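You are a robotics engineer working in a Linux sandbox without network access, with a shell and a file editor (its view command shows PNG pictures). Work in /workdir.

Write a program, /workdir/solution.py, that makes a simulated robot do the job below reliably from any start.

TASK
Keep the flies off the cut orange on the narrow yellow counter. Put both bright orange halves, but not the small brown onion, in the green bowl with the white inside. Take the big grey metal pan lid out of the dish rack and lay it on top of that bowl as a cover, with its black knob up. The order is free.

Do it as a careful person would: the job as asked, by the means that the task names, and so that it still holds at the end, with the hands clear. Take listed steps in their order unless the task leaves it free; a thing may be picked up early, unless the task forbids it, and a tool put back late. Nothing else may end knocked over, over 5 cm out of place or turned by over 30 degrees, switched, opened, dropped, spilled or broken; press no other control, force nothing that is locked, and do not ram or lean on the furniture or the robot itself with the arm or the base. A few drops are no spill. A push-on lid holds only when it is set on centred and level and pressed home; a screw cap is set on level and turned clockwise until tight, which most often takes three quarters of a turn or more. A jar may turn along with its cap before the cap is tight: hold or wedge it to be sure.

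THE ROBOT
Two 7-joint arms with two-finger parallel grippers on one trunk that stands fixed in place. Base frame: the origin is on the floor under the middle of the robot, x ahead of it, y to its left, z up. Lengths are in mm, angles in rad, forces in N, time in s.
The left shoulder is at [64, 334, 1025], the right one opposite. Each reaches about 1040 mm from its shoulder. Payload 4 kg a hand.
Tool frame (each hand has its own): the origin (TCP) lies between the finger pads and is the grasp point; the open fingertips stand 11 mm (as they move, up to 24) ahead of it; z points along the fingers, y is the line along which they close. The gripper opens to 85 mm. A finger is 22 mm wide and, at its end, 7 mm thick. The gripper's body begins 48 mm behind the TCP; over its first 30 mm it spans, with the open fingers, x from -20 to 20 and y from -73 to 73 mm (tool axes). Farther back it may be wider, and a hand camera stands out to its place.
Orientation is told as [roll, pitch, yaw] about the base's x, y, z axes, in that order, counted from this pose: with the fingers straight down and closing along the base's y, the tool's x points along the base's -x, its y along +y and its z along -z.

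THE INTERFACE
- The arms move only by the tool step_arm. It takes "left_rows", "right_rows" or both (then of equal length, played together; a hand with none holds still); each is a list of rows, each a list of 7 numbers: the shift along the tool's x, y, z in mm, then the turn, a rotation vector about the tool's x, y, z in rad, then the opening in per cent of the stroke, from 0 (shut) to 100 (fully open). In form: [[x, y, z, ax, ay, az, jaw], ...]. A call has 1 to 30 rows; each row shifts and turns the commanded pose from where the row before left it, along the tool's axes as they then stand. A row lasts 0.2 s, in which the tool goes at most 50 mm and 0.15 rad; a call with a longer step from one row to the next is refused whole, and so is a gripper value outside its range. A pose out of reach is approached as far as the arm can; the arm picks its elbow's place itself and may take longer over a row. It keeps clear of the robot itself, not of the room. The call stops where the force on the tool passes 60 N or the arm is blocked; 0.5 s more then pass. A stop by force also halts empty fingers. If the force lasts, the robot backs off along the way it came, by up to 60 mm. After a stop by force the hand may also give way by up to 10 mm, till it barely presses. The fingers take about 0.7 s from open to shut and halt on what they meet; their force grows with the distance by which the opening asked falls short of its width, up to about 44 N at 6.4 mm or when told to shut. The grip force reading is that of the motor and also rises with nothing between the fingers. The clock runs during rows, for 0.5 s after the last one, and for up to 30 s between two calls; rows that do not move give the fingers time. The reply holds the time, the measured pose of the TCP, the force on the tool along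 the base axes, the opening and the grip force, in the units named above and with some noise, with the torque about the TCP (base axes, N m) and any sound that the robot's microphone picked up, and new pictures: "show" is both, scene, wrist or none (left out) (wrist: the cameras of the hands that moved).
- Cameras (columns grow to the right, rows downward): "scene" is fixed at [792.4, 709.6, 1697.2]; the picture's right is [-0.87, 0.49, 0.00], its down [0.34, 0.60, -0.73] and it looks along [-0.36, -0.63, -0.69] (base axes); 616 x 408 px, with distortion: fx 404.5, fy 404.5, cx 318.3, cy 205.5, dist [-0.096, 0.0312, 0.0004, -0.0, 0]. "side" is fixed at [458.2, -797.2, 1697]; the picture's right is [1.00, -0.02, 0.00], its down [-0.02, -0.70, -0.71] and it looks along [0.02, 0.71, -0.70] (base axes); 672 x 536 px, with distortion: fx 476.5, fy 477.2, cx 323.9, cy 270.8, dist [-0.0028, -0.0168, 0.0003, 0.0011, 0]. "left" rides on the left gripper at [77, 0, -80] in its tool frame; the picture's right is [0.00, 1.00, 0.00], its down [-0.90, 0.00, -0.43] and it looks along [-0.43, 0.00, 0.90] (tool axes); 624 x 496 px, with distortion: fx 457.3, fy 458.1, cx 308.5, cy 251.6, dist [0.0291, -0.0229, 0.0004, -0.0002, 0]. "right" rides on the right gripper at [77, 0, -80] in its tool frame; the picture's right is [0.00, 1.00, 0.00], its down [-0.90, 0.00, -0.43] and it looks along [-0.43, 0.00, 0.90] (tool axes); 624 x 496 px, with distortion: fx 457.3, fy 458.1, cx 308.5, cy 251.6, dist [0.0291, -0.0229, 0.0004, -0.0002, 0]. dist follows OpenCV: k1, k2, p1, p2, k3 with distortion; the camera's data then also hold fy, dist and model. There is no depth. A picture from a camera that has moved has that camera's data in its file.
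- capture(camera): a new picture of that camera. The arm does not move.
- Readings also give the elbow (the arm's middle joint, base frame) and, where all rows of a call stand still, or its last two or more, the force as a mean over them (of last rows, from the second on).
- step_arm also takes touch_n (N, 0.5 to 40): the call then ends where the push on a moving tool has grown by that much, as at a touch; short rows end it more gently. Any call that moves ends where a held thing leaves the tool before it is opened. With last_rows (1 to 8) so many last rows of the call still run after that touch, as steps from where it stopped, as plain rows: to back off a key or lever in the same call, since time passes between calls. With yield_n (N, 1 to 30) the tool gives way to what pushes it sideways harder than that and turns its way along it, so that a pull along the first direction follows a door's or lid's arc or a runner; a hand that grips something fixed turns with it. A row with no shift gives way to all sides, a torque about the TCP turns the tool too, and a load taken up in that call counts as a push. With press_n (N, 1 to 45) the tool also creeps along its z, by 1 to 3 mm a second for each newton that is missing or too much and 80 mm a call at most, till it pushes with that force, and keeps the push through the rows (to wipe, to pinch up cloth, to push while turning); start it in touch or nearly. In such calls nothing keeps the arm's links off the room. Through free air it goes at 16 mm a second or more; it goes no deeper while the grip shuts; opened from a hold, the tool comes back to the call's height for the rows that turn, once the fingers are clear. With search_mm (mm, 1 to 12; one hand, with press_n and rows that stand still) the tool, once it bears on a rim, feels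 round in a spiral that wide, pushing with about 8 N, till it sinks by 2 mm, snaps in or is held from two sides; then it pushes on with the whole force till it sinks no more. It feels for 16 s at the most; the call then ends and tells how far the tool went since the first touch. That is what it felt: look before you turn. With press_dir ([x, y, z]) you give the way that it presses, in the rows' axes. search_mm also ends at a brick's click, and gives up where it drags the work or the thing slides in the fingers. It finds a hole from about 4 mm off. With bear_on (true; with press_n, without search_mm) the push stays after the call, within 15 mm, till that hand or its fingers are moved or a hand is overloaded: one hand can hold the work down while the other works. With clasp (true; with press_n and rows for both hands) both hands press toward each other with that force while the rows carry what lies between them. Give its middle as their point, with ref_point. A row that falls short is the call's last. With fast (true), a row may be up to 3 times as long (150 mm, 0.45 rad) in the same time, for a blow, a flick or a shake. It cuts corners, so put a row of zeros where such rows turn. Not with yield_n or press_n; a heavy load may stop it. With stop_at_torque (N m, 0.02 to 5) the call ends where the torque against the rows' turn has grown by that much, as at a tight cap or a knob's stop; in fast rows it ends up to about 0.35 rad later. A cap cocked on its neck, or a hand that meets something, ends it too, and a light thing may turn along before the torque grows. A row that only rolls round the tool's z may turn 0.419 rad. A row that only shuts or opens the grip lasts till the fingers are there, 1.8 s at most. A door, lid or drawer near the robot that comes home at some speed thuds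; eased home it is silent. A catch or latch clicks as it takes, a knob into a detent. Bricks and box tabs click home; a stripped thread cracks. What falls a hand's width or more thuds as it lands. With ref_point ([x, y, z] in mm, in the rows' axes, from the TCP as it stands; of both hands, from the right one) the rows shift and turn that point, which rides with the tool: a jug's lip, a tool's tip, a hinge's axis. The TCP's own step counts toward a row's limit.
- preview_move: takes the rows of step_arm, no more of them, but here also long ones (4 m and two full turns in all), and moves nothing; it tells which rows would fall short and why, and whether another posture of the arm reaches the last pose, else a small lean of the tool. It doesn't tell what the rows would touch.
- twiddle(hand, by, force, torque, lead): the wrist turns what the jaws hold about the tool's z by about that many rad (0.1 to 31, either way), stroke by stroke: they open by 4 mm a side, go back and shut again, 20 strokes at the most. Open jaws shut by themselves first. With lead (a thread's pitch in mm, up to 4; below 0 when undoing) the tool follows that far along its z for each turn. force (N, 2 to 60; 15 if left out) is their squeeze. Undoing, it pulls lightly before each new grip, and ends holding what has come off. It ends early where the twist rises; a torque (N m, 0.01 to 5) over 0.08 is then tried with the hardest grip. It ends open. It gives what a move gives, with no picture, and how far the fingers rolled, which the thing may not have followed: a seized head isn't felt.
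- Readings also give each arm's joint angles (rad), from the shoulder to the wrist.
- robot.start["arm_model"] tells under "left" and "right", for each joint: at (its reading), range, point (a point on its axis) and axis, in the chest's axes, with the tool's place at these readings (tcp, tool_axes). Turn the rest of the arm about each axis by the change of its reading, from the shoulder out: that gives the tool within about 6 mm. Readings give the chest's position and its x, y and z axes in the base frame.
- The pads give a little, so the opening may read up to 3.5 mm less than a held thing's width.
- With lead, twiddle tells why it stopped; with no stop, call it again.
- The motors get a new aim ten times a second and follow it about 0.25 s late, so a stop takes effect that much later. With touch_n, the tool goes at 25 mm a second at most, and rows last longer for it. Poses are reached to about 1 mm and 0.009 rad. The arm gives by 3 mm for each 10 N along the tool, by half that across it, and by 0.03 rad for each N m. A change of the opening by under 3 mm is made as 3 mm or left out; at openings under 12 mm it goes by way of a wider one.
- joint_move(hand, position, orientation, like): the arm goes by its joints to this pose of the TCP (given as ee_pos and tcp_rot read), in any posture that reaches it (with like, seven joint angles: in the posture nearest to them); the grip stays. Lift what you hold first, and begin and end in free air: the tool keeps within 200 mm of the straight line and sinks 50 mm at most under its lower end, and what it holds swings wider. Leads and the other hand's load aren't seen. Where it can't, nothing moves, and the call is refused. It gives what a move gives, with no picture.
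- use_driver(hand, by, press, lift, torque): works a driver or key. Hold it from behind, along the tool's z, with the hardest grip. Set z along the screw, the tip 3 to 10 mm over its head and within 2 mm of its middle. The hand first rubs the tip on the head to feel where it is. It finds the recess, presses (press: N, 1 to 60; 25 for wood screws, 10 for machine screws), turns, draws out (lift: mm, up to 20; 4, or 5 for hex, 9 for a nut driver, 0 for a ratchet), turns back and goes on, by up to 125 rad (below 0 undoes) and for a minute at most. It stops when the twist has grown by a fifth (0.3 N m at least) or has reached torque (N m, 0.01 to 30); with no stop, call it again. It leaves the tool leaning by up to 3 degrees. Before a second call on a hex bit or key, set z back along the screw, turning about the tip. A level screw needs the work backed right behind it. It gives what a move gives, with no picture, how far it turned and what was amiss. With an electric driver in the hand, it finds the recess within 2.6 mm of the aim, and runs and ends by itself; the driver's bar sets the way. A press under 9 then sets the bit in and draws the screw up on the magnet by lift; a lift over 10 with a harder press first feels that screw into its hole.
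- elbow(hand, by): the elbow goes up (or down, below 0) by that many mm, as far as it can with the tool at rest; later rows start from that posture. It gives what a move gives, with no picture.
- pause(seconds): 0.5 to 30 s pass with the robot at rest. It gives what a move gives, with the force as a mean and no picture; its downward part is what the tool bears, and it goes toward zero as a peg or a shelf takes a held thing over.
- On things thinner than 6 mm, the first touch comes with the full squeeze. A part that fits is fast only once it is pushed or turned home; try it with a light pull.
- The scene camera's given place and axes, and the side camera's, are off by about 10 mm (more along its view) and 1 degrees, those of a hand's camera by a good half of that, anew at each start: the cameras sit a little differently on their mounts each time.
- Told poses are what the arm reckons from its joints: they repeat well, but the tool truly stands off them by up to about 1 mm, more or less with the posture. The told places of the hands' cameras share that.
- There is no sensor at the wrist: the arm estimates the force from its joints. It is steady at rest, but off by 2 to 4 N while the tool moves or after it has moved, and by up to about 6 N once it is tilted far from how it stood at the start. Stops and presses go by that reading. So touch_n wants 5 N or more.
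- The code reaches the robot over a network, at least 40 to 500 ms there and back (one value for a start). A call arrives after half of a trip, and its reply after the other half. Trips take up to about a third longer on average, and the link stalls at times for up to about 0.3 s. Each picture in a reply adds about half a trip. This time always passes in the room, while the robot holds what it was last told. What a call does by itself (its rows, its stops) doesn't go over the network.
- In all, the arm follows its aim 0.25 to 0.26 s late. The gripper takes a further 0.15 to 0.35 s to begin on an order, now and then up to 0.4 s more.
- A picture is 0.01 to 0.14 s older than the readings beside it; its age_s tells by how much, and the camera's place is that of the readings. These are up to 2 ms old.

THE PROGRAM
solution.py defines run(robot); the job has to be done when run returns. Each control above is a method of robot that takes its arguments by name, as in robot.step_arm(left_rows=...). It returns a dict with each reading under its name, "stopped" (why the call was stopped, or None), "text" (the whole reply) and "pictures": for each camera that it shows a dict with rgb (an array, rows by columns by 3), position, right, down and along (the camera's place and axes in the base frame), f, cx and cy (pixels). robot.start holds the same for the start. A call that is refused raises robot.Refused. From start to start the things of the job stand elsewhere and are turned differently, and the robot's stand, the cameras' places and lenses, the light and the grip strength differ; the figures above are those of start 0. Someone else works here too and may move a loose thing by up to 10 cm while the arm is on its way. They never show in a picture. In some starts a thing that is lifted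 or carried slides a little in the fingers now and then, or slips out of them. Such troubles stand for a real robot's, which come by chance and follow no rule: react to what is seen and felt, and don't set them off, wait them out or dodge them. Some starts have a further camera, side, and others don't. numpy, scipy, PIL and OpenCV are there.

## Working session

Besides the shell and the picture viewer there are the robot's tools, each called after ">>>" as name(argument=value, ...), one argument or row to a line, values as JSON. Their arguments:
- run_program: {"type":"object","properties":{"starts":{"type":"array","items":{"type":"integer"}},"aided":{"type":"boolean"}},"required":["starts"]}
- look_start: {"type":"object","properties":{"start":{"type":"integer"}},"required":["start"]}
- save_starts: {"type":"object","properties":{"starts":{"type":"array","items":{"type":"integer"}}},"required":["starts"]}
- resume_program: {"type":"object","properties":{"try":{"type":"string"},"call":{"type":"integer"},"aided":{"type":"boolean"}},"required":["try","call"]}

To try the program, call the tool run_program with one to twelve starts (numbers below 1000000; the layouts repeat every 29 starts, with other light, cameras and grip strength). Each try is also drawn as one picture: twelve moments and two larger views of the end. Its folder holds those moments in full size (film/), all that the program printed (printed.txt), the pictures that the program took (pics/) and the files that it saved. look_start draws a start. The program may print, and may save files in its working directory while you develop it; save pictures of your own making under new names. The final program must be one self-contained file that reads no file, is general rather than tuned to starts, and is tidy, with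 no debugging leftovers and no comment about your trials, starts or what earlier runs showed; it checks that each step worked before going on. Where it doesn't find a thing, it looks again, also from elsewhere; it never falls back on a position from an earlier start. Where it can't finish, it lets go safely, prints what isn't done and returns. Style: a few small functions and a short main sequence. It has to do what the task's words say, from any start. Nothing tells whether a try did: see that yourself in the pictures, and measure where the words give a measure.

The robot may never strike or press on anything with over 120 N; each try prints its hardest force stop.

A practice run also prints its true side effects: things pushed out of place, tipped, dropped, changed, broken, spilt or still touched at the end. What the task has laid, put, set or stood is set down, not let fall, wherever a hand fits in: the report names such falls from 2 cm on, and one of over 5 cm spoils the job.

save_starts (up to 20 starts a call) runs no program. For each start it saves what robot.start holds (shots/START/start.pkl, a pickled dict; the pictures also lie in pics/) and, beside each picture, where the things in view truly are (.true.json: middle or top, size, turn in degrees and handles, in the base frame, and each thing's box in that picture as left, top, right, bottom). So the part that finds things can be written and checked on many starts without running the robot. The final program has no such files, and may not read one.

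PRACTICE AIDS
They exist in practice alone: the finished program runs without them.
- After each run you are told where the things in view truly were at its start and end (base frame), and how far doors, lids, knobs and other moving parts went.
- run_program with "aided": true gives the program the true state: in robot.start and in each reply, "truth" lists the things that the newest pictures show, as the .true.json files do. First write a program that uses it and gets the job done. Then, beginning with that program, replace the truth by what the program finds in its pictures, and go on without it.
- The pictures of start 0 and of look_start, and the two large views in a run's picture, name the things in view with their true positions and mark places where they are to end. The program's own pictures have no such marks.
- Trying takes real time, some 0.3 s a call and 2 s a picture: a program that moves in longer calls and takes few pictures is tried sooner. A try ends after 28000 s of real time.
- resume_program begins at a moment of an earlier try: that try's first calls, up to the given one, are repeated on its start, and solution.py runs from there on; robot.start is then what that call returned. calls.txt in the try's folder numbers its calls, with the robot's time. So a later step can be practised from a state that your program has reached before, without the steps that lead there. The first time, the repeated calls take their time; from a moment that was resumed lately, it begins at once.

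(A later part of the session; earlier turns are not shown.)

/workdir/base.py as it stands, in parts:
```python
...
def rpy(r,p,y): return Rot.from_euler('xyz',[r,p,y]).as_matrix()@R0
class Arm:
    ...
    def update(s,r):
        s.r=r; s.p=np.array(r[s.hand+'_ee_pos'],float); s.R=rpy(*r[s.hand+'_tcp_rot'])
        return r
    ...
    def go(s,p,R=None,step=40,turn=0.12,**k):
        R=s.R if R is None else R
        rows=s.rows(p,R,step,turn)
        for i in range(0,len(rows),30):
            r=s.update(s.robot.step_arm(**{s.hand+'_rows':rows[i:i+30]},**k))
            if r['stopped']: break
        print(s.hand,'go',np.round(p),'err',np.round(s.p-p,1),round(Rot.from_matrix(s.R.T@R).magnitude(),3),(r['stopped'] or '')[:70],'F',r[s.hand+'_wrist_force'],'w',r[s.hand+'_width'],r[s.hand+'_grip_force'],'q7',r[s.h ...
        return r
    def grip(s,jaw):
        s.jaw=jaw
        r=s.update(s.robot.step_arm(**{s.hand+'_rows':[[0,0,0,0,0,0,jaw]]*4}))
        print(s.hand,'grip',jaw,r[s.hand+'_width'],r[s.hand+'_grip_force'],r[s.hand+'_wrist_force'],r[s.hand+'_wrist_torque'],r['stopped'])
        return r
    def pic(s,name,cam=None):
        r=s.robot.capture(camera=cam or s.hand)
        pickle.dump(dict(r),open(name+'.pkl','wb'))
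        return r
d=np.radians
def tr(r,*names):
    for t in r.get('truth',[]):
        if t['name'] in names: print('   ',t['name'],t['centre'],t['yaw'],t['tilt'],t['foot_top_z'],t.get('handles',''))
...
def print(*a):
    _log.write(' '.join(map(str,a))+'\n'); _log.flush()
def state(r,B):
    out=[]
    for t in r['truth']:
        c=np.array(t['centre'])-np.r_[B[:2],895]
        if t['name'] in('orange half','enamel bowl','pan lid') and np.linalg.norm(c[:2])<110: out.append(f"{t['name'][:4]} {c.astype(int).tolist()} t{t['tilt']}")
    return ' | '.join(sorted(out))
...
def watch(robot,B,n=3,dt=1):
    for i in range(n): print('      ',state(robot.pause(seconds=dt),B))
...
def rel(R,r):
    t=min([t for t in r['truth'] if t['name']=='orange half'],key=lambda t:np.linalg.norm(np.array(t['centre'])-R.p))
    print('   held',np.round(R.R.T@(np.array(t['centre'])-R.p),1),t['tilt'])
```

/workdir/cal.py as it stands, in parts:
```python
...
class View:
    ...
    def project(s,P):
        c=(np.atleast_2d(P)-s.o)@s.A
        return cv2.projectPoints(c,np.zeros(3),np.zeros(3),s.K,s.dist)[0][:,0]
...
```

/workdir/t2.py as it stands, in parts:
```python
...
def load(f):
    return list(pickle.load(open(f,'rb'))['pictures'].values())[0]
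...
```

View /workdir/v/m.png

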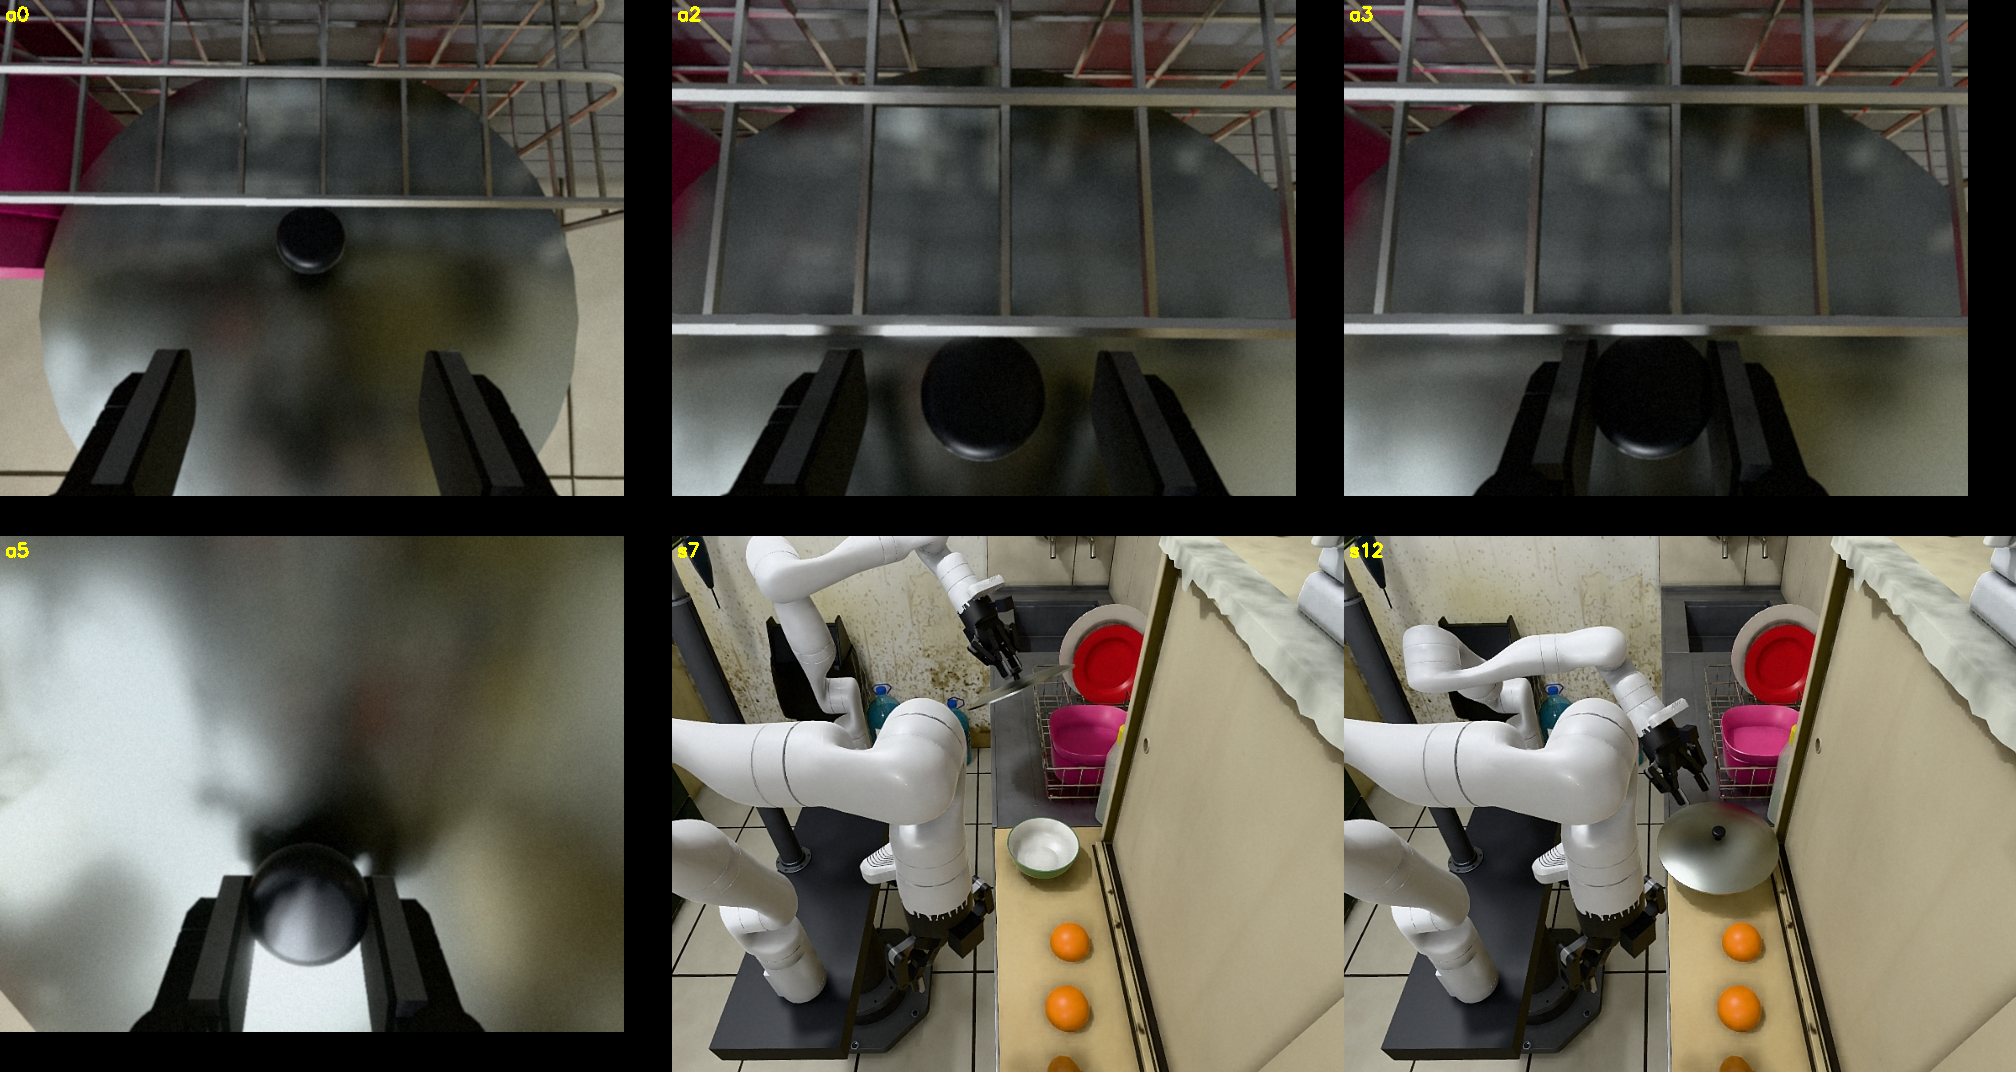

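```bash
cd /workdir; cat base.py > solution.py; cat >> solution.py <<'EOF'
def run(robot):
    robot.start=robot.pause(seconds=.5)
    R=Arm(robot,'right'); R.jaw=64/.85
    L=Arm(robot,'left'); L.jaw=60
    B=np.array([561,-139,925]); C=np.array([10.8,0,20.8])
    K=np.array([588,365,1025.])
    G=rpy(0,d(-40),0); off=np.array([0,0,-14.5])
    tcp=K+G@off
    L.go(tcp-G[:,2]*90,G); L.pic('a0')
    L.go(tcp,G,step=10,touch_n=8)
    L.grip(0); tr(L.pic('a3'),'pan lid')
    L.go(L.p+[-5,0,20],G,step=5)
    tr(L.go(L.p+[-35,0,130],G,step=20),'pan lid')
    tr(L.go([470,K[1]-30,1200],G,step=20),'pan lid')
    az=np.arctan2(B[1]-334,B[0]-64)
    PL=rpy(0,d(45),az+np.pi)
    L.go([480,250,1200],PL,step=20,turn=.1); tr(L.pic('s7','side'),'pan lid')
    robot.pause(seconds=.5)
    # second flip
    P=rpy(0,d(55),d(-160)); u=np.array([np.cos(d(20)),np.sin(d(20)),0])
    R.update(robot.pause(seconds=.5))
    R.go([520,-230,1050],rpy(0,0,d(-160)))
    tcp=np.r_[B[:2],895+62]+u*45-P@C
    R.go(tcp+[0,0,50],P); print('   ',state(R.pic('b'),B))
    r=R.go(tcp+[0,0,10],P,step=10); print('   ',state(r,B))
    r=R.go(tcp,P,step=3); print('   ',state(r,B))
    r=R.grip(76/.85); print('   ',state(r,B)); watch(robot,B,3,.5)
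    r=R.go(R.p+[0,0,70],P,step=10); print('   ',state(r,B))
    R.go(np.r_[B[:2],1080]+[-60,-20,0],rpy(0,0,d(-40))); print('   ',state(R.pic('m0'),B))
    R.go([400,-450,1150],rpy(0,0,d(-45)))
    o=PL@off
    L.update(robot.pause(seconds=.5))
    L.go(np.r_[B[:2],1100]+o,PL,step=30); print('   ',state(L.pic('s8','side'),B))
    r=L.go(np.r_[B[:2],1030]+o,PL,step=20); print('   ',state(r,B))
    r=L.go(np.r_[B[:2],1010]+o,PL,step=5); print('   ',state(r,B))
    r=L.go(np.r_[B[:2],985]+o,PL,step=3,touch_n=8); print('   ',state(r,B))
    r=L.grip(60); print('   ',state(r,B))
    L.go(L.p-PL[:,2]*80,PL,step=20); print('   ',state(L.pic('s12','side'),B))
EOF
```

```text
(no output)
```

>>> resume_program(
  try="010_start0",
  call=60,
  aided=true,
)

```text
start 0: the program ran to its end; ended at 171 s after 35 calls; force stops 0; side effects: none; picture: runs/011_start0/film.png
truly, at the start (base frame, mm): orange half middle [600.0, -339.0, 914.0], turned -68.0 degrees; enamel bowl middle [564.0, -142.0, 925.0], turned 179.0 degrees; orange half middle [580.0, -461.0, 914.0], turned -119.0 degrees; pan lid middle [605.0, 365.0, 1030.0], turned 180.0 degrees; salad bowl middle [705.0, 145.0, 1002.0], turned 0.0 degrees; dish soap bottle middle [735.0, -12.0, 1026.0], turned 0.0 degrees; mixing bowl middle [705.0, 145.0, 962.0], turned 0.0 degrees
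truly, at the end (base frame, mm): orange half middle [576.0, -312.0, 914.0], turned 64.0 degrees; pan lid middle [559.0, -138.0, 978.0], turned 138.0 degrees; dish soap bottle middle [735.0, -12.0, 1026.0], turned 0.0 degrees; onion middle [563.0, -571.0, 921.0], turned 0.0 degrees; salad bowl middle [705.0, 145.0, 1002.0], turned 0.0 degrees; mixing bowl middle [705.0, 145.0, 962.0], turned 0.0 degrees; left hutch door middle [726.0, -403.0, 1199.0], slid to 0.0 (shut 0.0, open 500.0); counter drawer middle [644.0, -347.0, 751.0], slid to 45.0 (shut 0.0, open 312.0)
truly, parts that move: left hutch door slides from 0 (shut) to 500 (open) mm: 0 at the start, 0 to 0 on the way, 0 at the end; counter drawer slides from 0 (shut) to 312 (open) mm: 45 at the start, 45 to 45 on the way, 45 at the end
```

```bash
cd /workdir; cat runs/011_start0/log.txt; cat runs/011_start0/calls.txt | tail -38 | cut -c1-150
```

```text
left go [ 521.  365. 1105.] err [-0.   0.6  0. ] 0.004  F [-2.6, -1.5, -0.5] w 51.1 0.0 q7 3.061
left go [ 579.  365. 1036.] err [-0.1  0.3 -0.2] 0.007  F [-2.9, -2.0, 0.2] w 51.1 0.1 q7 2.789
left grip 0 27.6 43.8 [-2.4, -2.0, 0.7] [0.12, -0.3, 0.08] None
    pan lid [605.0, 365.0, 1030.0] 180.0 105 [903.0, 1156.0] [[588.0, 365.0, 1025.0]]
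left go [ 573.  365. 1056.] err [ 0.3 -0.5  0.3] 0.007  F [-0.9, 0.1, -3.3] w 27.6 44.2 q7 2.691
left go [ 539.  365. 1186.] err [-0.5  1.2  0.3] 0.004  F [-1.7, -1.9, -4.0] w 27.6 44.1 q7 2.744
    pan lid [565.0, 365.0, 1174.0] 4.0 80 [1045.0, 1302.0] [[548.0, 365.0, 1177.0]]
left go [ 470.  335. 1200.] err [ 0.1 -0.2  0.1] 0.006  F [-1.5, -2.9, -3.4] w 27.6 43.7 q7 2.562
    pan lid [496.0, 334.0, 1185.0] 2.0 73 [1057.0, 1313.0] [[480.0, 334.0, 1190.0]]
left go [ 480  250 1200] err [-0.1  0.3 -1. ] 0.005  F [-2.7, 0.8, -1.9] w 27.6 44.3 q7 0.983
    pan lid [489.0, 241.0, 1171.0] 137.0 13 [1121.0, 1222.0] [[486.0, 244.0, 1188.0]]
right go [ 520 -230 1050] err [-0.2  0.   0.1] 0.007  F [-0.1, 1.0, -1.3] w 66.8 13.9 q7 0.356
right go [ 581. -132. 1010.] err [-39.  -61.7  25.7] 0.615 stopped in row 4 (right hand): the held thing left the tool; the comma F [-1.6, -0.2, -0.6] w 63.1 0.1 q7 0.328
    enam [1, 0, 30] t0 | oran [-6, -10, 27] t164
right go [ 581. -132.  970.] err [-0.1 -0.4  0.9] 0.005  F [-3.0, 1.0, -1.7] w 63.1 0.0 q7 0.667
    enam [1, 0, 30] t0 | oran [-6, -10, 27] t164
right go [ 581. -132.  960.] err [-0.3  0.6 -0.3] 0.009  F [-2.1, 0.0, -0.9] w 63.1 0.1 q7 0.653
    enam [1, 0, 30] t0 | oran [-6, -10, 27] t164
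right grip 89.41176470588236 76.0 0.1 [-2.3, 0.7, -0.7] [0.07, -0.15, 0.01] None
    enam [1, 0, 30] t0 | oran [-6, -10, 27] t164
       enam [1, 0, 30] t0 | oran [-6, -10, 27] t164
       enam [1, 0, 30] t0 | oran [-6, -10, 27] t164
       enam [1, 0, 30] t0 | oran [-6, -10, 27] t164
right go [ 581. -131. 1030.] err [ 0.3  0.8 -0.2] 0.005  F [-1.1, 1.2, -1.8] w 76.0 0.1 q7 0.754
    enam [1, 0, 30] t0 | oran [-6, -10, 27] t164
right go [ 501 -159 1080] err [0.9 0.  0.2] 0.012  F [-0.3, 0.3, 0.2] w 76.0 0.1 q7 1.789
    enam [1, 0, 30] t0 | oran [-6, -10, 27] t164
right go [ 400 -450 1150] err [0.9 1.  1.8] 0.007  F [-1.0, -0.6, 0.1] w 76.0 0.0 q7 2.587
left go [ 554. -132. 1110.] err [0.7 0.5 0.6] 0.004  F [-2.1, -0.3, -3.7] w 27.6 43.9 q7 0.389
    enam [1, 0, 30] t0 | oran [-6, -10, 27] t164 | pan  [1, -1, 185] t10
left go [ 554. -132. 1040.] err [ 0.2 -2.   0. ] 0.004  F [-2.8, -1.3, -2.5] w 27.6 43.7 q7 0.545
    enam [1, 0, 30] t0 | oran [-6, -10, 27] t164 | pan  [0, -3, 114] t10
left go [ 554. -132. 1020.] err [-0.5  0.7 -0.1] 0.002  F [-1.2, -0.2, -2.1] w 27.6 43.3 q7 0.6
    enam [1, 0, 30] t0 | oran [-6, -10, 27] t164 | pan  [-1, 0, 94] t9
left go [ 554. -132.  995.] err [-0.2  0.3 14.3] 0.007 stopped in row 8 (left hand): the force on the tool changed by as much F [-2.4, 0.8, -3.7] w 27.6 44.1 q7 0.627
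    enam [1, 0, 30] t0 | oran [-5, -9, 27] t164 | pan  [-2, 1, 83] t0
left grip 60 51.6 0.1 [-2.2, 0.9, -1.5] [-0.34, -0.41, 0.14] None
    enam [1, 0, 30] t0 | oran [-5, -9, 27] t164 | pan  [-2, 1, 83] t0
left go [ 513.  -93. 1066.] err [-0.8  0.1 -0.1] 0.006  F [-1.6, -0.9, 0.9] w 51.6 0.1 q7 0.482
    enam [1, 0, 30] t0 | oran [-5, -9, 27] t164 | pan  [-2, 1, 83] t0
58 100.1 s capture
59 102.2 s step_arm
60 102.4 s capture
61 103.8 s pause
62 106.4 s step_arm
63 106.6 s capture
64 111.1 s step_arm
65 113.3 s step_arm
66 113.5 s capture
67 115.4 s step_arm
68 117.5 s step_arm
69 119.1 s step_arm
70 125.0 s step_arm
71 125.2 s capture
72 126.6 s pause
73 127.9 s pause
74 132.1 s step_arm
75 133.4 s step_arm
76 133.7 s capture
77 136.9 s step_arm
78 138.4 s step_arm
79 140.4 s step_arm
80 141.6 s pause
81 142.8 s pause
82 144.1 s pause
83 146.2 s step_arm
84 150.8 s step_arm
85 151.0 s capture
86 154.2 s step_arm
87 155.4 s pause
88 159.8 s step_arm
89 160.0 s capture
90 162.4 s step_arm
91 164.4 s step_arm
92 166.6 s step_arm
93 168.8 s step_arm
94 170.5 s step_arm
95 170.7 s capture
```

View /workdir/runs/011_start0/film.png

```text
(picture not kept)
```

```bash
cd /workdir; cat base.py > solution.py; cat >> solution.py <<'EOF'
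def run(robot):
    robot.start=robot.pause(seconds=.5)
    R=Arm(robot,'right'); R.jaw=64/.85
    L=Arm(robot,'left'); L.jaw=0
    B=np.array([561,-139,925]); C=np.array([10.8,0,20.8]); off=np.array([0,0,-14.5])
    az=np.arctan2(B[1]-334,B[0]-64)
    PL=rpy(0,d(45),az+np.pi)
    rel(R,R.pic('h0'))
    P=rpy(0,d(55),d(-160)); u=np.array([np.cos(d(20)),np.sin(d(20)),0])
    rel(R,R.go([540,-260,980],rpy(0,0,d(-160)))); R.pic('h1')
    rel(R,R.go([540,-240,1000],rpy(0,d(25),d(-160))))
    tcp=np.r_[B[:2],895+62]+u*45-P@C
    rel(R,R.go(tcp+[0,0,50],P)); print('   ',state(R.pic('b'),B))
    r=R.go(tcp+[0,0,10],P,step=10); print('   ',state(r,B))
    r=R.go(tcp,P,step=3); print('   ',state(r,B))
    r=R.grip(76/.85); print('   ',state(r,B)); watch(robot,B,3,.5)
    r=R.go(R.p+[0,0,70],P,step=10); print('   ',state(r,B))
    R.go(np.r_[B[:2],1080]+[-60,-20,0],rpy(0,0,d(-40))); print('   ',state(R.pic('m0'),B))
    R.go([400,-450,1150],rpy(0,0,d(-45)))
    o=PL@off
    L.update(robot.pause(seconds=.5))
    L.go(np.r_[B[:2],1100]+o,PL,step=30); print('   ',state(L.pic('s8','side'),B))
    r=L.go(np.r_[B[:2],1030]+o,PL,step=20); print('   ',state(r,B))
    r=L.go(np.r_[B[:2],1010]+o,PL,step=5); print('   ',state(r,B))
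    r=L.go(np.r_[B[:2],985]+o,PL,step=3,touch_n=8); print('   ',state(r,B))
    r=L.grip(60); print('   ',state(r,B))
    L.go(L.p-PL[:,2]*80,PL,step=20); print('   ',state(L.pic('s12','side'),B))
EOF
```

```text
(no output)
```

>>> resume_program(
  try="011_start0",
  call=72,
  aided=true,
)

```text
start 0: the program ran to its end; ended at 173 s after 26 calls; force stops 0; side effects: none; picture: runs/012_start0/film.png
truly, at the start (base frame, mm): orange half middle [600.0, -339.0, 914.0], turned -68.0 degrees; enamel bowl middle [564.0, -142.0, 925.0], turned 179.0 degrees; orange half middle [580.0, -461.0, 914.0], turned -119.0 degrees; pan lid middle [605.0, 365.0, 1030.0], turned 180.0 degrees; salad bowl middle [705.0, 145.0, 1002.0], turned 0.0 degrees; dish soap bottle middle [735.0, -12.0, 1026.0], turned 0.0 degrees; mixing bowl middle [705.0, 145.0, 962.0], turned 0.0 degrees
truly, at the end (base frame, mm): orange half middle [573.0, -120.0, 933.0], turned 125.0 degrees; enamel bowl middle [562.0, -123.0, 925.0], turned -177.0 degrees; orange half middle [526.0, -134.0, 928.0], turned 123.0 degrees; pan lid middle [571.0, -349.0, 926.0], turned 139.0 degrees; dish soap bottle middle [735.0, -12.0, 1026.0], turned 0.0 degrees; onion middle [563.0, -571.0, 921.0], turned 0.0 degrees; salad bowl middle [705.0, 145.0, 1002.0], turned 0.0 degrees; left hutch door middle [726.0, -403.0, 1199.0], slid to 0.0 (shut 0.0, open 500.0); mixing bowl middle [705.0, 145.0, 962.0], turned 0.0 degrees; counter drawer middle [644.0, -347.0, 751.0], slid to 45.0 (shut 0.0, open 312.0)
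truly, parts that move: left hutch door slides from 0 (shut) to 500 (open) mm: 0 at the start, 0 to 0 on the way, 0 at the end; counter drawer slides from 0 (shut) to 312 (open) mm: 45 at the start, 45 to 45 on the way, 45 at the end
```

```bash
cd /workdir; cat $(ls -d runs/*/ | tail -1)log.txt
```

```text
   held [-1.   0.   5.7] 38
right go [ 540 -260  980] err [ 0.2 -0.3 -0.2] 0.007  F [-0.6, 0.8, 0.0] w 66.0 10.8 q7 0.469
   held [-1.3  0.2  8.8] 38
right go [ 540 -240 1000] err [-1.   0.   0.1] 0.004  F [-1.0, 0.4, -2.3] w 66.0 10.3 q7 0.55
   held [-1.4 -0.3  8.3] 64
right go [ 581. -132. 1010.] err [ 0.7 -0.1  0.3] 0.005  F [-2.7, 0.9, -3.4] w 66.0 10.4 q7 0.838
   held [-0.9  0.4  8. ] 92
    enam [0, 17, 30] t0 | oran [-14, 4, 26] t180 | oran [27, 9, 110] t92
right go [ 581. -132.  970.] err [-0.6  1.5 -0.4] 0.007  F [-2.4, 1.4, -1.7] w 66.0 10.5 q7 0.749
    enam [0, 17, 30] t0 | oran [-19, 2, 26] t175 | oran [26, 11, 69] t94
right go [ 581. -132.  960.] err [ 0.7 -0.7 -0.3] 0.005  F [-1.2, 0.4, -2.2] w 66.0 10.8 q7 0.747
    enam [0, 17, 30] t0 | oran [-24, 4, 27] t164 | oran [27, 9, 59] t93
right grip 89.41176470588236 76.3 0.9 [-2.9, 1.0, -1.1] [0.26, -0.34, 0.17] None
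    enam [1, 16, 30] t0 | oran [-26, 4, 27] t162 | oran [27, 17, 50] t102
       enam [1, 16, 30] t0 | oran [-26, 4, 27] t161 | oran [27, 17, 50] t102
       enam [1, 16, 30] t0 | oran [-26, 4, 27] t161 | oran [27, 17, 50] t102
       enam [1, 16, 30] t0 | oran [-26, 4, 27] t161 | oran [27, 17, 50] t102
right go [ 582. -132. 1030.] err [-0.2 -0.1  0.1] 0.006  F [-2.7, 0.6, -0.5] w 76.3 0.2 q7 0.846
    enam [1, 16, 30] t0 | oran [-26, 4, 27] t161 | oran [27, 18, 50] t102
right go [ 501 -159 1080] err [ 0.2 -1.1  0. ] 0.003  F [0.5, 0.3, 0.6] w 76.3 0.1 q7 1.815
    enam [1, 16, 30] t0 | oran [-26, 4, 27] t161 | oran [27, 18, 50] t102
right go [ 400 -450 1150] err [ 0.1  1.3 -0.9] 0.007  F [-0.8, 0.6, 1.2] w 76.3 0.0 q7 2.608
left go [ 554. -132. 1110.] err [ 0.3 -1.  -0.1] 0.004  F [-3.6, 0.2, -2.5] w 27.6 43.9 q7 0.41
    enam [1, 16, 30] t0 | oran [-26, 4, 27] t161 | oran [27, 18, 50] t102 | pan  [1, -3, 185] t13
left go [ 554. -132. 1040.] err [ 1.1  1.7 -0.2] 0.006  F [-1.8, 1.2, -4.2] w 27.6 43.6 q7 0.553
    enam [1, 16, 30] t0 | oran [-26, 4, 27] t161 | oran [27, 18, 50] t102 | pan  [2, -1, 115] t13
left go [ 554. -132. 1020.] err [-0.7 -1.6  5.1] 0.01  F [-2.3, -1.5, 4.7] w 27.6 43.1 q7 0.571
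    enam [1, 16, 30] t0 | oran [-35, 4, 33] t131 | oran [12, 20, 37] t106 | pan  [-1, -3, 100] t8
left go [ 554. -132.  995.] err [ 0.8 -4.5 26.4] 0.027 stopped in row 8 (left hand): the force on the tool changed by as much F [-2.7, -0.9, 0.2] w 27.6 43.7 q7 0.646
    enam [1, 16, 30] t0 | oran [-35, 4, 33] t131 | oran [12, 20, 37] t104 | pan  [0, -4, 98] t3
left grip 60 51.6 0.1 [-2.4, 0.9, -1.1] [-0.15, -0.35, 0.14] None
    enam [1, 16, 30] t0 | oran [-35, 5, 33] t131 | oran [12, 19, 38] t104
left go [ 513.  -97. 1079.] err [-0.   0.2 -1.9] 0.005  F [-2.3, -1.0, -3.0] w 51.6 0.1 q7 0.471
    enam [1, 16, 30] t0 | oran [-35, 5, 33] t131 | oran [12, 19, 38] t104
```

```bash
cd /workdir; cat >> base.py <<'EOF'
def lid_on(robot,L,R,B,press=8):
    off=np.array([0,0,-14.5])
    az=np.arctan2(B[1]-334,B[0]-64); PL=rpy(0,d(45),az+np.pi); o=PL@off
    L.update(robot.pause(seconds=.5))
    L.go(np.r_[B[:2],1100]+o,PL,step=30); print('   ',state(L.pic('s8','side'),B))
    r=L.go(np.r_[B[:2],1020]+o,PL,step=15); print('   ',state(r,B))
    r=L.go(np.r_[B[:2],985]+o,PL,step=3,touch_n=press); print('   ',state(r,B))
    r=L.grip(60); print('   ',state(r,B))
    L.go(L.p-PL[:,2]*80,PL,step=20); print('   ',state(L.pic('s12','side'),B))
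EOF
cat base.py > solution.py; cat >> solution.py <<'EOF'
def run(robot):
    robot.start=robot.pause(seconds=.5)
    R=Arm(robot,'right'); R.jaw=64/.85
    L=Arm(robot,'left'); L.jaw=0
    B=np.array([561,-139,925]); C=np.array([10.8,0,20.8])
    P=rpy(0,d(-4),d(-325)); u=np.array([np.cos(d(35)),np.sin(d(35)),0])
    tcp=np.r_[B[:2],895+28]+u*5-P@C
    rel(R,R.go(tcp+[0,0,100],P)); print('   ',state(R.pic('b'),B))
    for z in (35,20,10,5,0):
        r=R.go(tcp+[0,0,z],P,step=5 if z<30 else 15); print('   ',state(r,B))
    r=R.grip(76/.85); print('   ',state(r,B)); watch(robot,B,2,.5)
    r=R.go(R.p+[0,0,70],P,step=10); print('   ',state(r,B))
    R.go(np.r_[B[:2],1080]+[-60,-60,0],rpy(0,0,d(-200))); print('   ',state(R.pic('m0'),B))
    R.go([400,-450,1150],rpy(0,0,d(-90)))
    lid_on(robot,L,R,B)
EOF
```

```text
(no output)
```

>>> resume_program(
  try="011_start0",
  call=72,
  aided=true,
)

```text
start 0: the program ran to its end; ended at 168 s after 23 calls; force stops 0; side effects: none; picture: runs/013_start0/film.png
truly, at the start (base frame, mm): orange half middle [600.0, -339.0, 914.0], turned -68.0 degrees; enamel bowl middle [564.0, -142.0, 925.0], turned 179.0 degrees; orange half middle [580.0, -461.0, 914.0], turned -119.0 degrees; pan lid middle [605.0, 365.0, 1030.0], turned 180.0 degrees; salad bowl middle [705.0, 145.0, 1002.0], turned 0.0 degrees; dish soap bottle middle [735.0, -12.0, 1026.0], turned 0.0 degrees; mixing bowl middle [705.0, 145.0, 962.0], turned 0.0 degrees
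truly, at the end (base frame, mm): enamel bowl middle [565.0, -146.0, 925.0], turned 176.0 degrees; orange half middle [574.0, -127.0, 922.0], turned 137.0 degrees; pan lid middle [562.0, -141.0, 988.0], turned 137.0 degrees; dish soap bottle middle [735.0, -12.0, 1026.0], turned 0.0 degrees; onion middle [563.0, -571.0, 921.0], turned 0.0 degrees; salad bowl middle [705.0, 145.0, 1002.0], turned 0.0 degrees; mixing bowl middle [705.0, 145.0, 962.0], turned 0.0 degrees; left hutch door middle [726.0, -403.0, 1199.0], slid to 0.0 (shut 0.0, open 500.0)
truly, parts that move: left hutch door slides from 0 (shut) to 500 (open) mm: 0 at the start, 0 to 0 on the way, 0 at the end
```

```bash
cd /workdir; cat $(ls -d runs/*/ | tail -1)log.txt
```

```text
right go [ 573. -131. 1045.] err [-16.8 -37.3   1.8] 0.371 stopped in row 6 (right hand): the held thing left the tool; the comma F [-0.2, 1.2, -0.7] w 63.1 0.1 q7 -1.974
   held [15.1 -2.3 86.9] 57
    enam [-1, 2, 30] t0 | oran [-4, 32, 28] t160 | oran [1, -31, 48] t53
right go [ 573. -131.  980.] err [-0.1  0.7  0.1] 0.004  F [0.0, 1.3, -0.2] w 63.1 0.0 q7 -2.323
    enam [-1, 2, 30] t0 | oran [-4, 32, 28] t160 | oran [1, -31, 48] t53
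right go [ 573. -131.  965.] err [ 0.5 -0.8 -0.2] 0.006  F [-0.4, 0.1, 0.8] w 63.1 0.3 q7 -2.3
    enam [-1, 2, 30] t0 | oran [-4, -31, 48] t54 | oran [-4, 32, 27] t160
right go [ 573. -131.  955.] err [-0.5 -0.4  2.7] 0.004  F [-1.7, 0.1, 4.7] w 63.1 1.7 q7 -2.295
    enam [-1, 2, 30] t0 | oran [-4, 25, 26] t176 | oran [-6, -33, 48] t62
right go [ 573. -131.  950.] err [-1.   2.6  4.4] 0.014  F [-4.7, 2.0, 13.4] w 64.8 6.1 q7 -2.288
    enam [-1, 2, 30] t0 | oran [-3, 25, 25] t177 | oran [-6, -33, 48] t62
right go [ 573. -131.  945.] err [ 0.7 -0.1 -2.1] 0.005  F [-3.8, 4.5, 8.5] w 66.5 6.6 q7 -2.278
    enam [3, -5, 30] t0 | oran [1, -43, 56] t77 | oran [10, 6, 28] t155
right grip 89.41176470588236 76.8 0.1 [-1.4, 0.6, 0.0] [0.04, -0.2, -0.08] None
    enam [4, -7, 30] t0 | oran [1, -42, 48] t63 | oran [13, 12, 27] t164
       enam [4, -7, 30] t0 | oran [1, -42, 48] t63 | oran [13, 12, 27] t164
       enam [4, -7, 30] t0 | oran [1, -42, 48] t63 | oran [13, 12, 27] t164
right go [ 574. -129. 1016.] err [-0.1 -3.  -7.7] 0.023  F [-1.4, 0.3, -0.1] w 76.8 0.1 q7 -2.361
    enam [4, -7, 30] t0 | oran [-1, -42, 48] t63 | oran [13, 11, 27] t164
right go [ 501 -199 1080] err [0.7 0.7 0.2] 0.008  F [-0.5, 0.4, -0.7] w 76.8 0.1 q7 -0.356
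    enam [4, -7, 30] t0 | oran [-1, -42, 48] t63 | oran [13, 11, 27] t164
right go [ 400 -450 1150] err [-1.7  0.3 -1.4] 0.007  F [-0.8, 1.2, 0.2] w 76.8 0.0 q7 2.0
left go [ 554. -132. 1110.] err [ 0.  -1.3  0.7] 0.003  F [-2.6, -1.0, -3.0] w 27.6 44.4 q7 0.403
    enam [4, -7, 30] t0 | oran [-1, -42, 48] t63 | oran [13, 11, 27] t164 | pan  [0, -3, 185] t13
left go [ 554. -132. 1030.] err [ 0.2  0.8 -0.5] 0.002  F [-1.9, -0.9, -1.1] w 27.6 43.9 q7 0.562
    enam [4, -7, 30] t0 | oran [-1, -42, 48] t63 | oran [13, 11, 27] t164 | pan  [1, -1, 105] t13
left go [ 554. -132.  995.] err [-0.2  0.  23.3] 0.012 stopped in row 8 (left hand): the force on the tool changed by as much F [-1.6, 1.8, -2.2] w 27.6 43.8 q7 0.623
    enam [4, -7, 30] t0 | oran [0, -42, 48] t63 | oran [13, 11, 27] t164 | pan  [-1, -2, 93] t8
left grip 60 51.6 0.2 [-2.0, -0.9, -0.8] [0.06, -0.28, 0.27] None
    enam [4, -7, 30] t0 | oran [0, -42, 48] t63 | oran [13, 12, 27] t164 | pan  [1, -2, 93] t8
left go [ 512.  -93. 1074.] err [-0.1 -0.1  0.1] 0.003  F [-0.9, 0.3, -1.5] w 51.6 0.0 q7 0.469
    enam [4, -7, 30] t0 | oran [0, -42, 48] t63 | oran [13, 12, 27] t164 | pan  [1, -2, 93] t8
```

```bash
cd /workdir; cat dump.py; python3 - <<'EOF'
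import json,glob,numpy as np
import matplotlib; 
EOF
ls shots/0 shots/0/pics; python3 -c "
import json;print(json.dumps(json.load(open('shots/0/pics/000_side.true.json')))[:1500])"
```

```text
import pickle,json,glob,sys
for s in range(40):
    d=pickle.load(open(f'shots/{s}/start.pkl','rb'))
    th={}
    for f in glob.glob(f'shots/{s}/pics/*.true.json'):
        for t in json.load(open(f))['things']:
            th[(t['name'],tuple(t.get('centre',t.get('top',[]))))]=t
    print(s,'side' in d['pictures'],d['left_ee_pos'],d['right_ee_pos'],d['chest position'], d['pictures']['scene']['position'],d['pictures']['scene']['rgb'].shape)
    for k in sorted(th):
        t=th[k]
        if 'size' not in t: print('   ',t); continue
        print('    ',t['name'],t['centre'],t['size'] if s<3 else '',t['yaw'],t['tilt'],t.get('handles',''))
shots/0:
pics
start.pkl

shots/0/pics:
000_left.json
000_left.png
000_left.true.json
000_right.json
000_right.png
000_right.true.json
000_scene.json
000_scene.png
000_scene.true.json
000_side.json
000_side.png
000_side.true.json
{"time_s": 0.0, "things": [{"name": "orange half", "centre": [600.0, -339.0, 914.0], "size": [74.0, 74.0, 38.0], "yaw": -68.0, "tilt": 0, "foot_top_z": [895.0, 933.0], "box": [378, 386, 418, 426]}, {"name": "enamel bowl", "centre": [564.0, -142.0, 925.0], "size": [150.0, 146.0, 61.0], "yaw": 179.0, "tilt": 0, "foot_top_z": [895.0, 956.0], "box": [335, 281, 407, 343]}, {"name": "orange half", "centre": [580.0, -461.0, 914.0], "size": [74.0, 74.0, 38.0], "yaw": -119.0, "tilt": 0, "foot_top_z": [895.0, 933.0], "box": [373, 450, 417, 496]}, {"name": "pan lid", "centre": [605.0, 365.0, 1030.0], "size": [250.0, 250.0, 45.0], "yaw": 180.0, "tilt": 105, "foot_top_z": [903.0, 1156.0], "handles": [[588.0, 365.0, 1025.0]], "box": [363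, 100, 385, 176]}, {"name": "salad bowl", "centre": [705.0, 145.0, 1002.0], "size": [208.0, 207.0, 71.0], "yaw": 0.0, "tilt": 0, "foot_top_z": [967.0, 1037.0], "box": [378, 169, 455, 228]}, {"name": "dish soap bottle", "centre": [735.0, -12.0, 1026.0], "size": [66.0, 66.0, 262.0], "yaw": 0.0, "tilt": 0, "foot_top_z": [895.0, 1157.0], "box": [423, 188, 453, 289]}, {"name": "mixing bowl", "centre": [705.0, 145.0, 962.0], "size": [200.0, 199.0, 95.0], "yaw": 0.0, "tilt": 0, "foot_top_z": [914.0, 1009.0], "box": [379, 197, 433, 251]}]}Traceback (most recent call last):
  File "<stdin>", line 2, in <module>
ModuleNotFoundError: No module named 'matplotlib'
```

```bash
cd /workdir; cat > lay.py <<'EOF'
import json,glob,numpy as np,pickle
def things(s):
    th={}
    for f in glob.glob(f'shots/{s}/pics/*.true.json'):
        for t in json.load(open(f))['things']:
            if 'centre' in t: th[(t['name'],tuple(t['centre']))]=t
    g=lambda n:[np.array(k[1]) for k in th if k[0]==n]
    return g
if __name__=='__main__':
  for s in range(29):
    g=things(s)
    if not g('pan lid'): g2=None
    sh=(g('pan lid')[0]-[605,365,1030])[:2] if g('pan lid') else np.array([np.nan]*2)
    B=g('enamel bowl'); O=sorted(g('orange half'),key=lambda o:-o[1]); N=g('onion')
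    f=lambda L:[ (o[:2]-sh).astype(int).tolist() for o in L]
    print(s,sh,'B',f(B),'O',f(O),'N',f(N),'dB',[int(np.linalg.norm((o-B[0])[:2])) for o in O] if B else '','reach',[int(np.hypot(o[0]-64,o[1]+334)) for o in O], 'Lreach',int(np.hypot(B[0][0]-64,B[0][1]-334)) if B else '')
EOF
python3 lay.py
```

```text
0 [0. 0.] B [[564, -142]] O [[600, -339], [580, -461]] N [] dB [200, 319] reach [536, 531] Lreach 690
1 [0. 0.] B [[569, -256]] O [[629, -582], [513, -618]] N [] dB [331, 366] reach [617, 531] Lreach 776
2 [  0. 100.] B [[587, -174]] O [[617, -433], [628, -621]] N [[563, -736]] dB [260, 448] reach [553, 594] Lreach 663
3 [ 0. 50.] B [[547, -238]] O [[541, -474], [544, -684]] N [] dB [236, 446] reach [485, 566] Lreach 711
4 [ 0. 50.] B [[570, -143]] O [[513, -287], [517, -434]] N [] dB [154, 295] reach [459, 455] Lreach 662
5 [ 0. 50.] B [[593, -307]] O [[513, -513], [494, -645]] N [] dB [220, 352] reach [467, 503] Lreach 793
6 [  0. 150.] B [[563, -124]] O [[529, -381], [589, -566]] N [] dB [259, 442] reach [476, 531] Lreach 586
7 [50. 50.] B [[529, -223]] O [[618, -510], [539, -856]] N [] dB [300, 633] reach [617, 705] Lreach 722
8 [0. 0.] B [[530, -145]] O [[626, -473], [497, -522]] N [[563, -731]] dB [341, 378] reach [578, 472] Lreach 668
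9 [ 50. 100.] B [[557, -186]] O [[600, -390], [539, -789]] N [] dB [208, 603] reach [587, 633] Lreach 686
10 [  0. 100.] B [[564, -201]] O [[498, -381], [559, -514]] N [] dB [191, 313] reach [437, 501] Lreach 662
11 [0. 0.] B [[561, -105]] O [[613, -278], [583, -461]] N [] dB [180, 356] reach [551, 534] Lreach 663
12 [0. 0.] B [[542, -129]] O [[525, -426], [584, -579]] N [] dB [297, 451] reach [470, 574] Lreach 665
13 [50.  0.] B [[543, -183]] O [[548, -375], [594, -516]] N [] dB [192, 336] reach [535, 607] Lreach 739
14 [50. 50.] B [[572, -141]] O [[641, -434], [545, -488]] N [[563, -659]] dB [301, 348] reach [628, 541] Lreach 701
15 [50. 50.] B [[580, -155]] O [[542, -412], [641, -500]] N [[563, -560]] dB [259, 350] reach [528, 637] Lreach 716
16 [50. 50.] B [[560, -156]] O [[580, -416], [515, -551]] N [] dB [260, 397] reach [566, 528] Lreach 701
17 [50. 50.] B [[551, -290]] O [[630, -544], [498, -637]] N [] dB [266, 351] reach [636, 546] Lreach 786
18 [0. 0.] B [[538, -147]] O [[524, -431], [506, -619]] N [] dB [284, 473] reach [470, 525] Lreach 675
19 [ 0. 50.] B [[561, -155]] O [[565, -334], [598, -465]] N [] dB [179, 312] reach [503, 540] Lreach 663
20 [ 50. 100.] B [[537, -223]] O [[632, -417], [600, -552]] N [] dB [216, 334] reach [618, 597] Lreach 694
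21 [  0. 100.] B [[563, -145]] O [[526, -492], [510, -651]] N [] dB [348, 508] reach [465, 495] Lreach 626
22 [0. 0.] B [[536, -139]] O [[527, -690], [631, -696]] N [] dB [551, 565] reach [584, 672] Lreach 668
23 [0. 0.] B [[535, -214]] O [[568, -350], [503, -550]] N [] dB [139, 337] reach [504, 489] Lreach 722
24 [0. 0.] B [[556, -116]] O [[506, -455], [627, -583]] N [] dB [342, 472] reach [458, 615] Lreach 666
25 [ 0. 50.] B [[557, -134]] O [[550, -305], [596, -424]] N [] dB [171, 292] reach [492, 533] Lreach 646
26 [0. 0.] B [[583, -356]] O [[551, -536], [534, -731]] N [] dB [182, 378] reach [527, 615] Lreach 863
27 [ 0. 50.] B [[558, -162]] O [[506, -333], [610, -464]] N [[563, -600]] dB [178, 306] reach [444, 551] Lreach 665
28 [ 50. 100.] B [[537, -425]] O [[500, -574], [643, -650]] N [] dB [153, 248] reach [505, 665] Lreach 841
```

```bash
cd /workdir; python3 - <<'EOF'
import pickle,cv2,numpy as np
from cal import View
from base import rpy
out=[]
for s in range(40):
    d=pickle.load(open(f'shots/{s}/start.pkl','rb'))
    for cam in ('scene','side'):
        if cam not in d['pictures']: continue
        v=View(d['pictures'][cam])
        for h in ('left','right'):
            p=np.array(d[h+'_ee_pos']); R=rpy(*d[h+'_tcp_rot'])
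            dd=p-v.o; dist=np.linalg.norm(dd); side=abs(dd@R[:,1])/dist
            u=v.project(p+R@[20,0,-80])[0]; H,W=v.rgb.shape[:2]; sc=v.K[0,0]/dist
            if 140*sc<u[0]<W-140*sc and 140*sc<u[1]<H-140*sc: out.append((sc*side**3,s,cam,h))
out.sort(reverse=True); ims=[]
for _,s,cam,h in out[:4]:
    d=pickle.load(open(f'shots/{s}/start.pkl','rb')); v=View(d['pictures'][cam]); p=np.array(d[h+'_ee_pos']); R=rpy(*d[h+'_tcp_rot'])
    u=v.project(p+R@[20,0,-80])[0]; sc=v.K[0,0]/np.linalg.norm(p-v.o); k=800/(280*sc)
    M=np.array([[k,0,400-k*u[0]],[0,k,400-k*u[1]]]); im=cv2.warpAffine(v.rgb[:,:,::-1],M,(800,800),flags=cv2.INTER_CUBIC)
    im=(255*(im/255.)**.5).astype(np.uint8)
    for x in range(-60,121,20):
        for z in range(-180,21,20):
            q=v.project(p+R@[x,0,z])[0]*k+M[:,2]; cv2.circle(im,tuple(q.astype(int)),3 if (x,z) not in((0,0),(80,-80)) else 6,(0,0,255),-1)
    ims.append(im); print(_,s,cam,h)
cv2.imwrite('v/m.png',np.vstack([np.hstack(ims[:2]),np.hstack(ims[2:])]))
EOF
```

```text
0.360393772738958 33 side left
0.3134438852607581 18 side right
0.31322079866856095 38 side right
0.3120780306787583 33 side right
```

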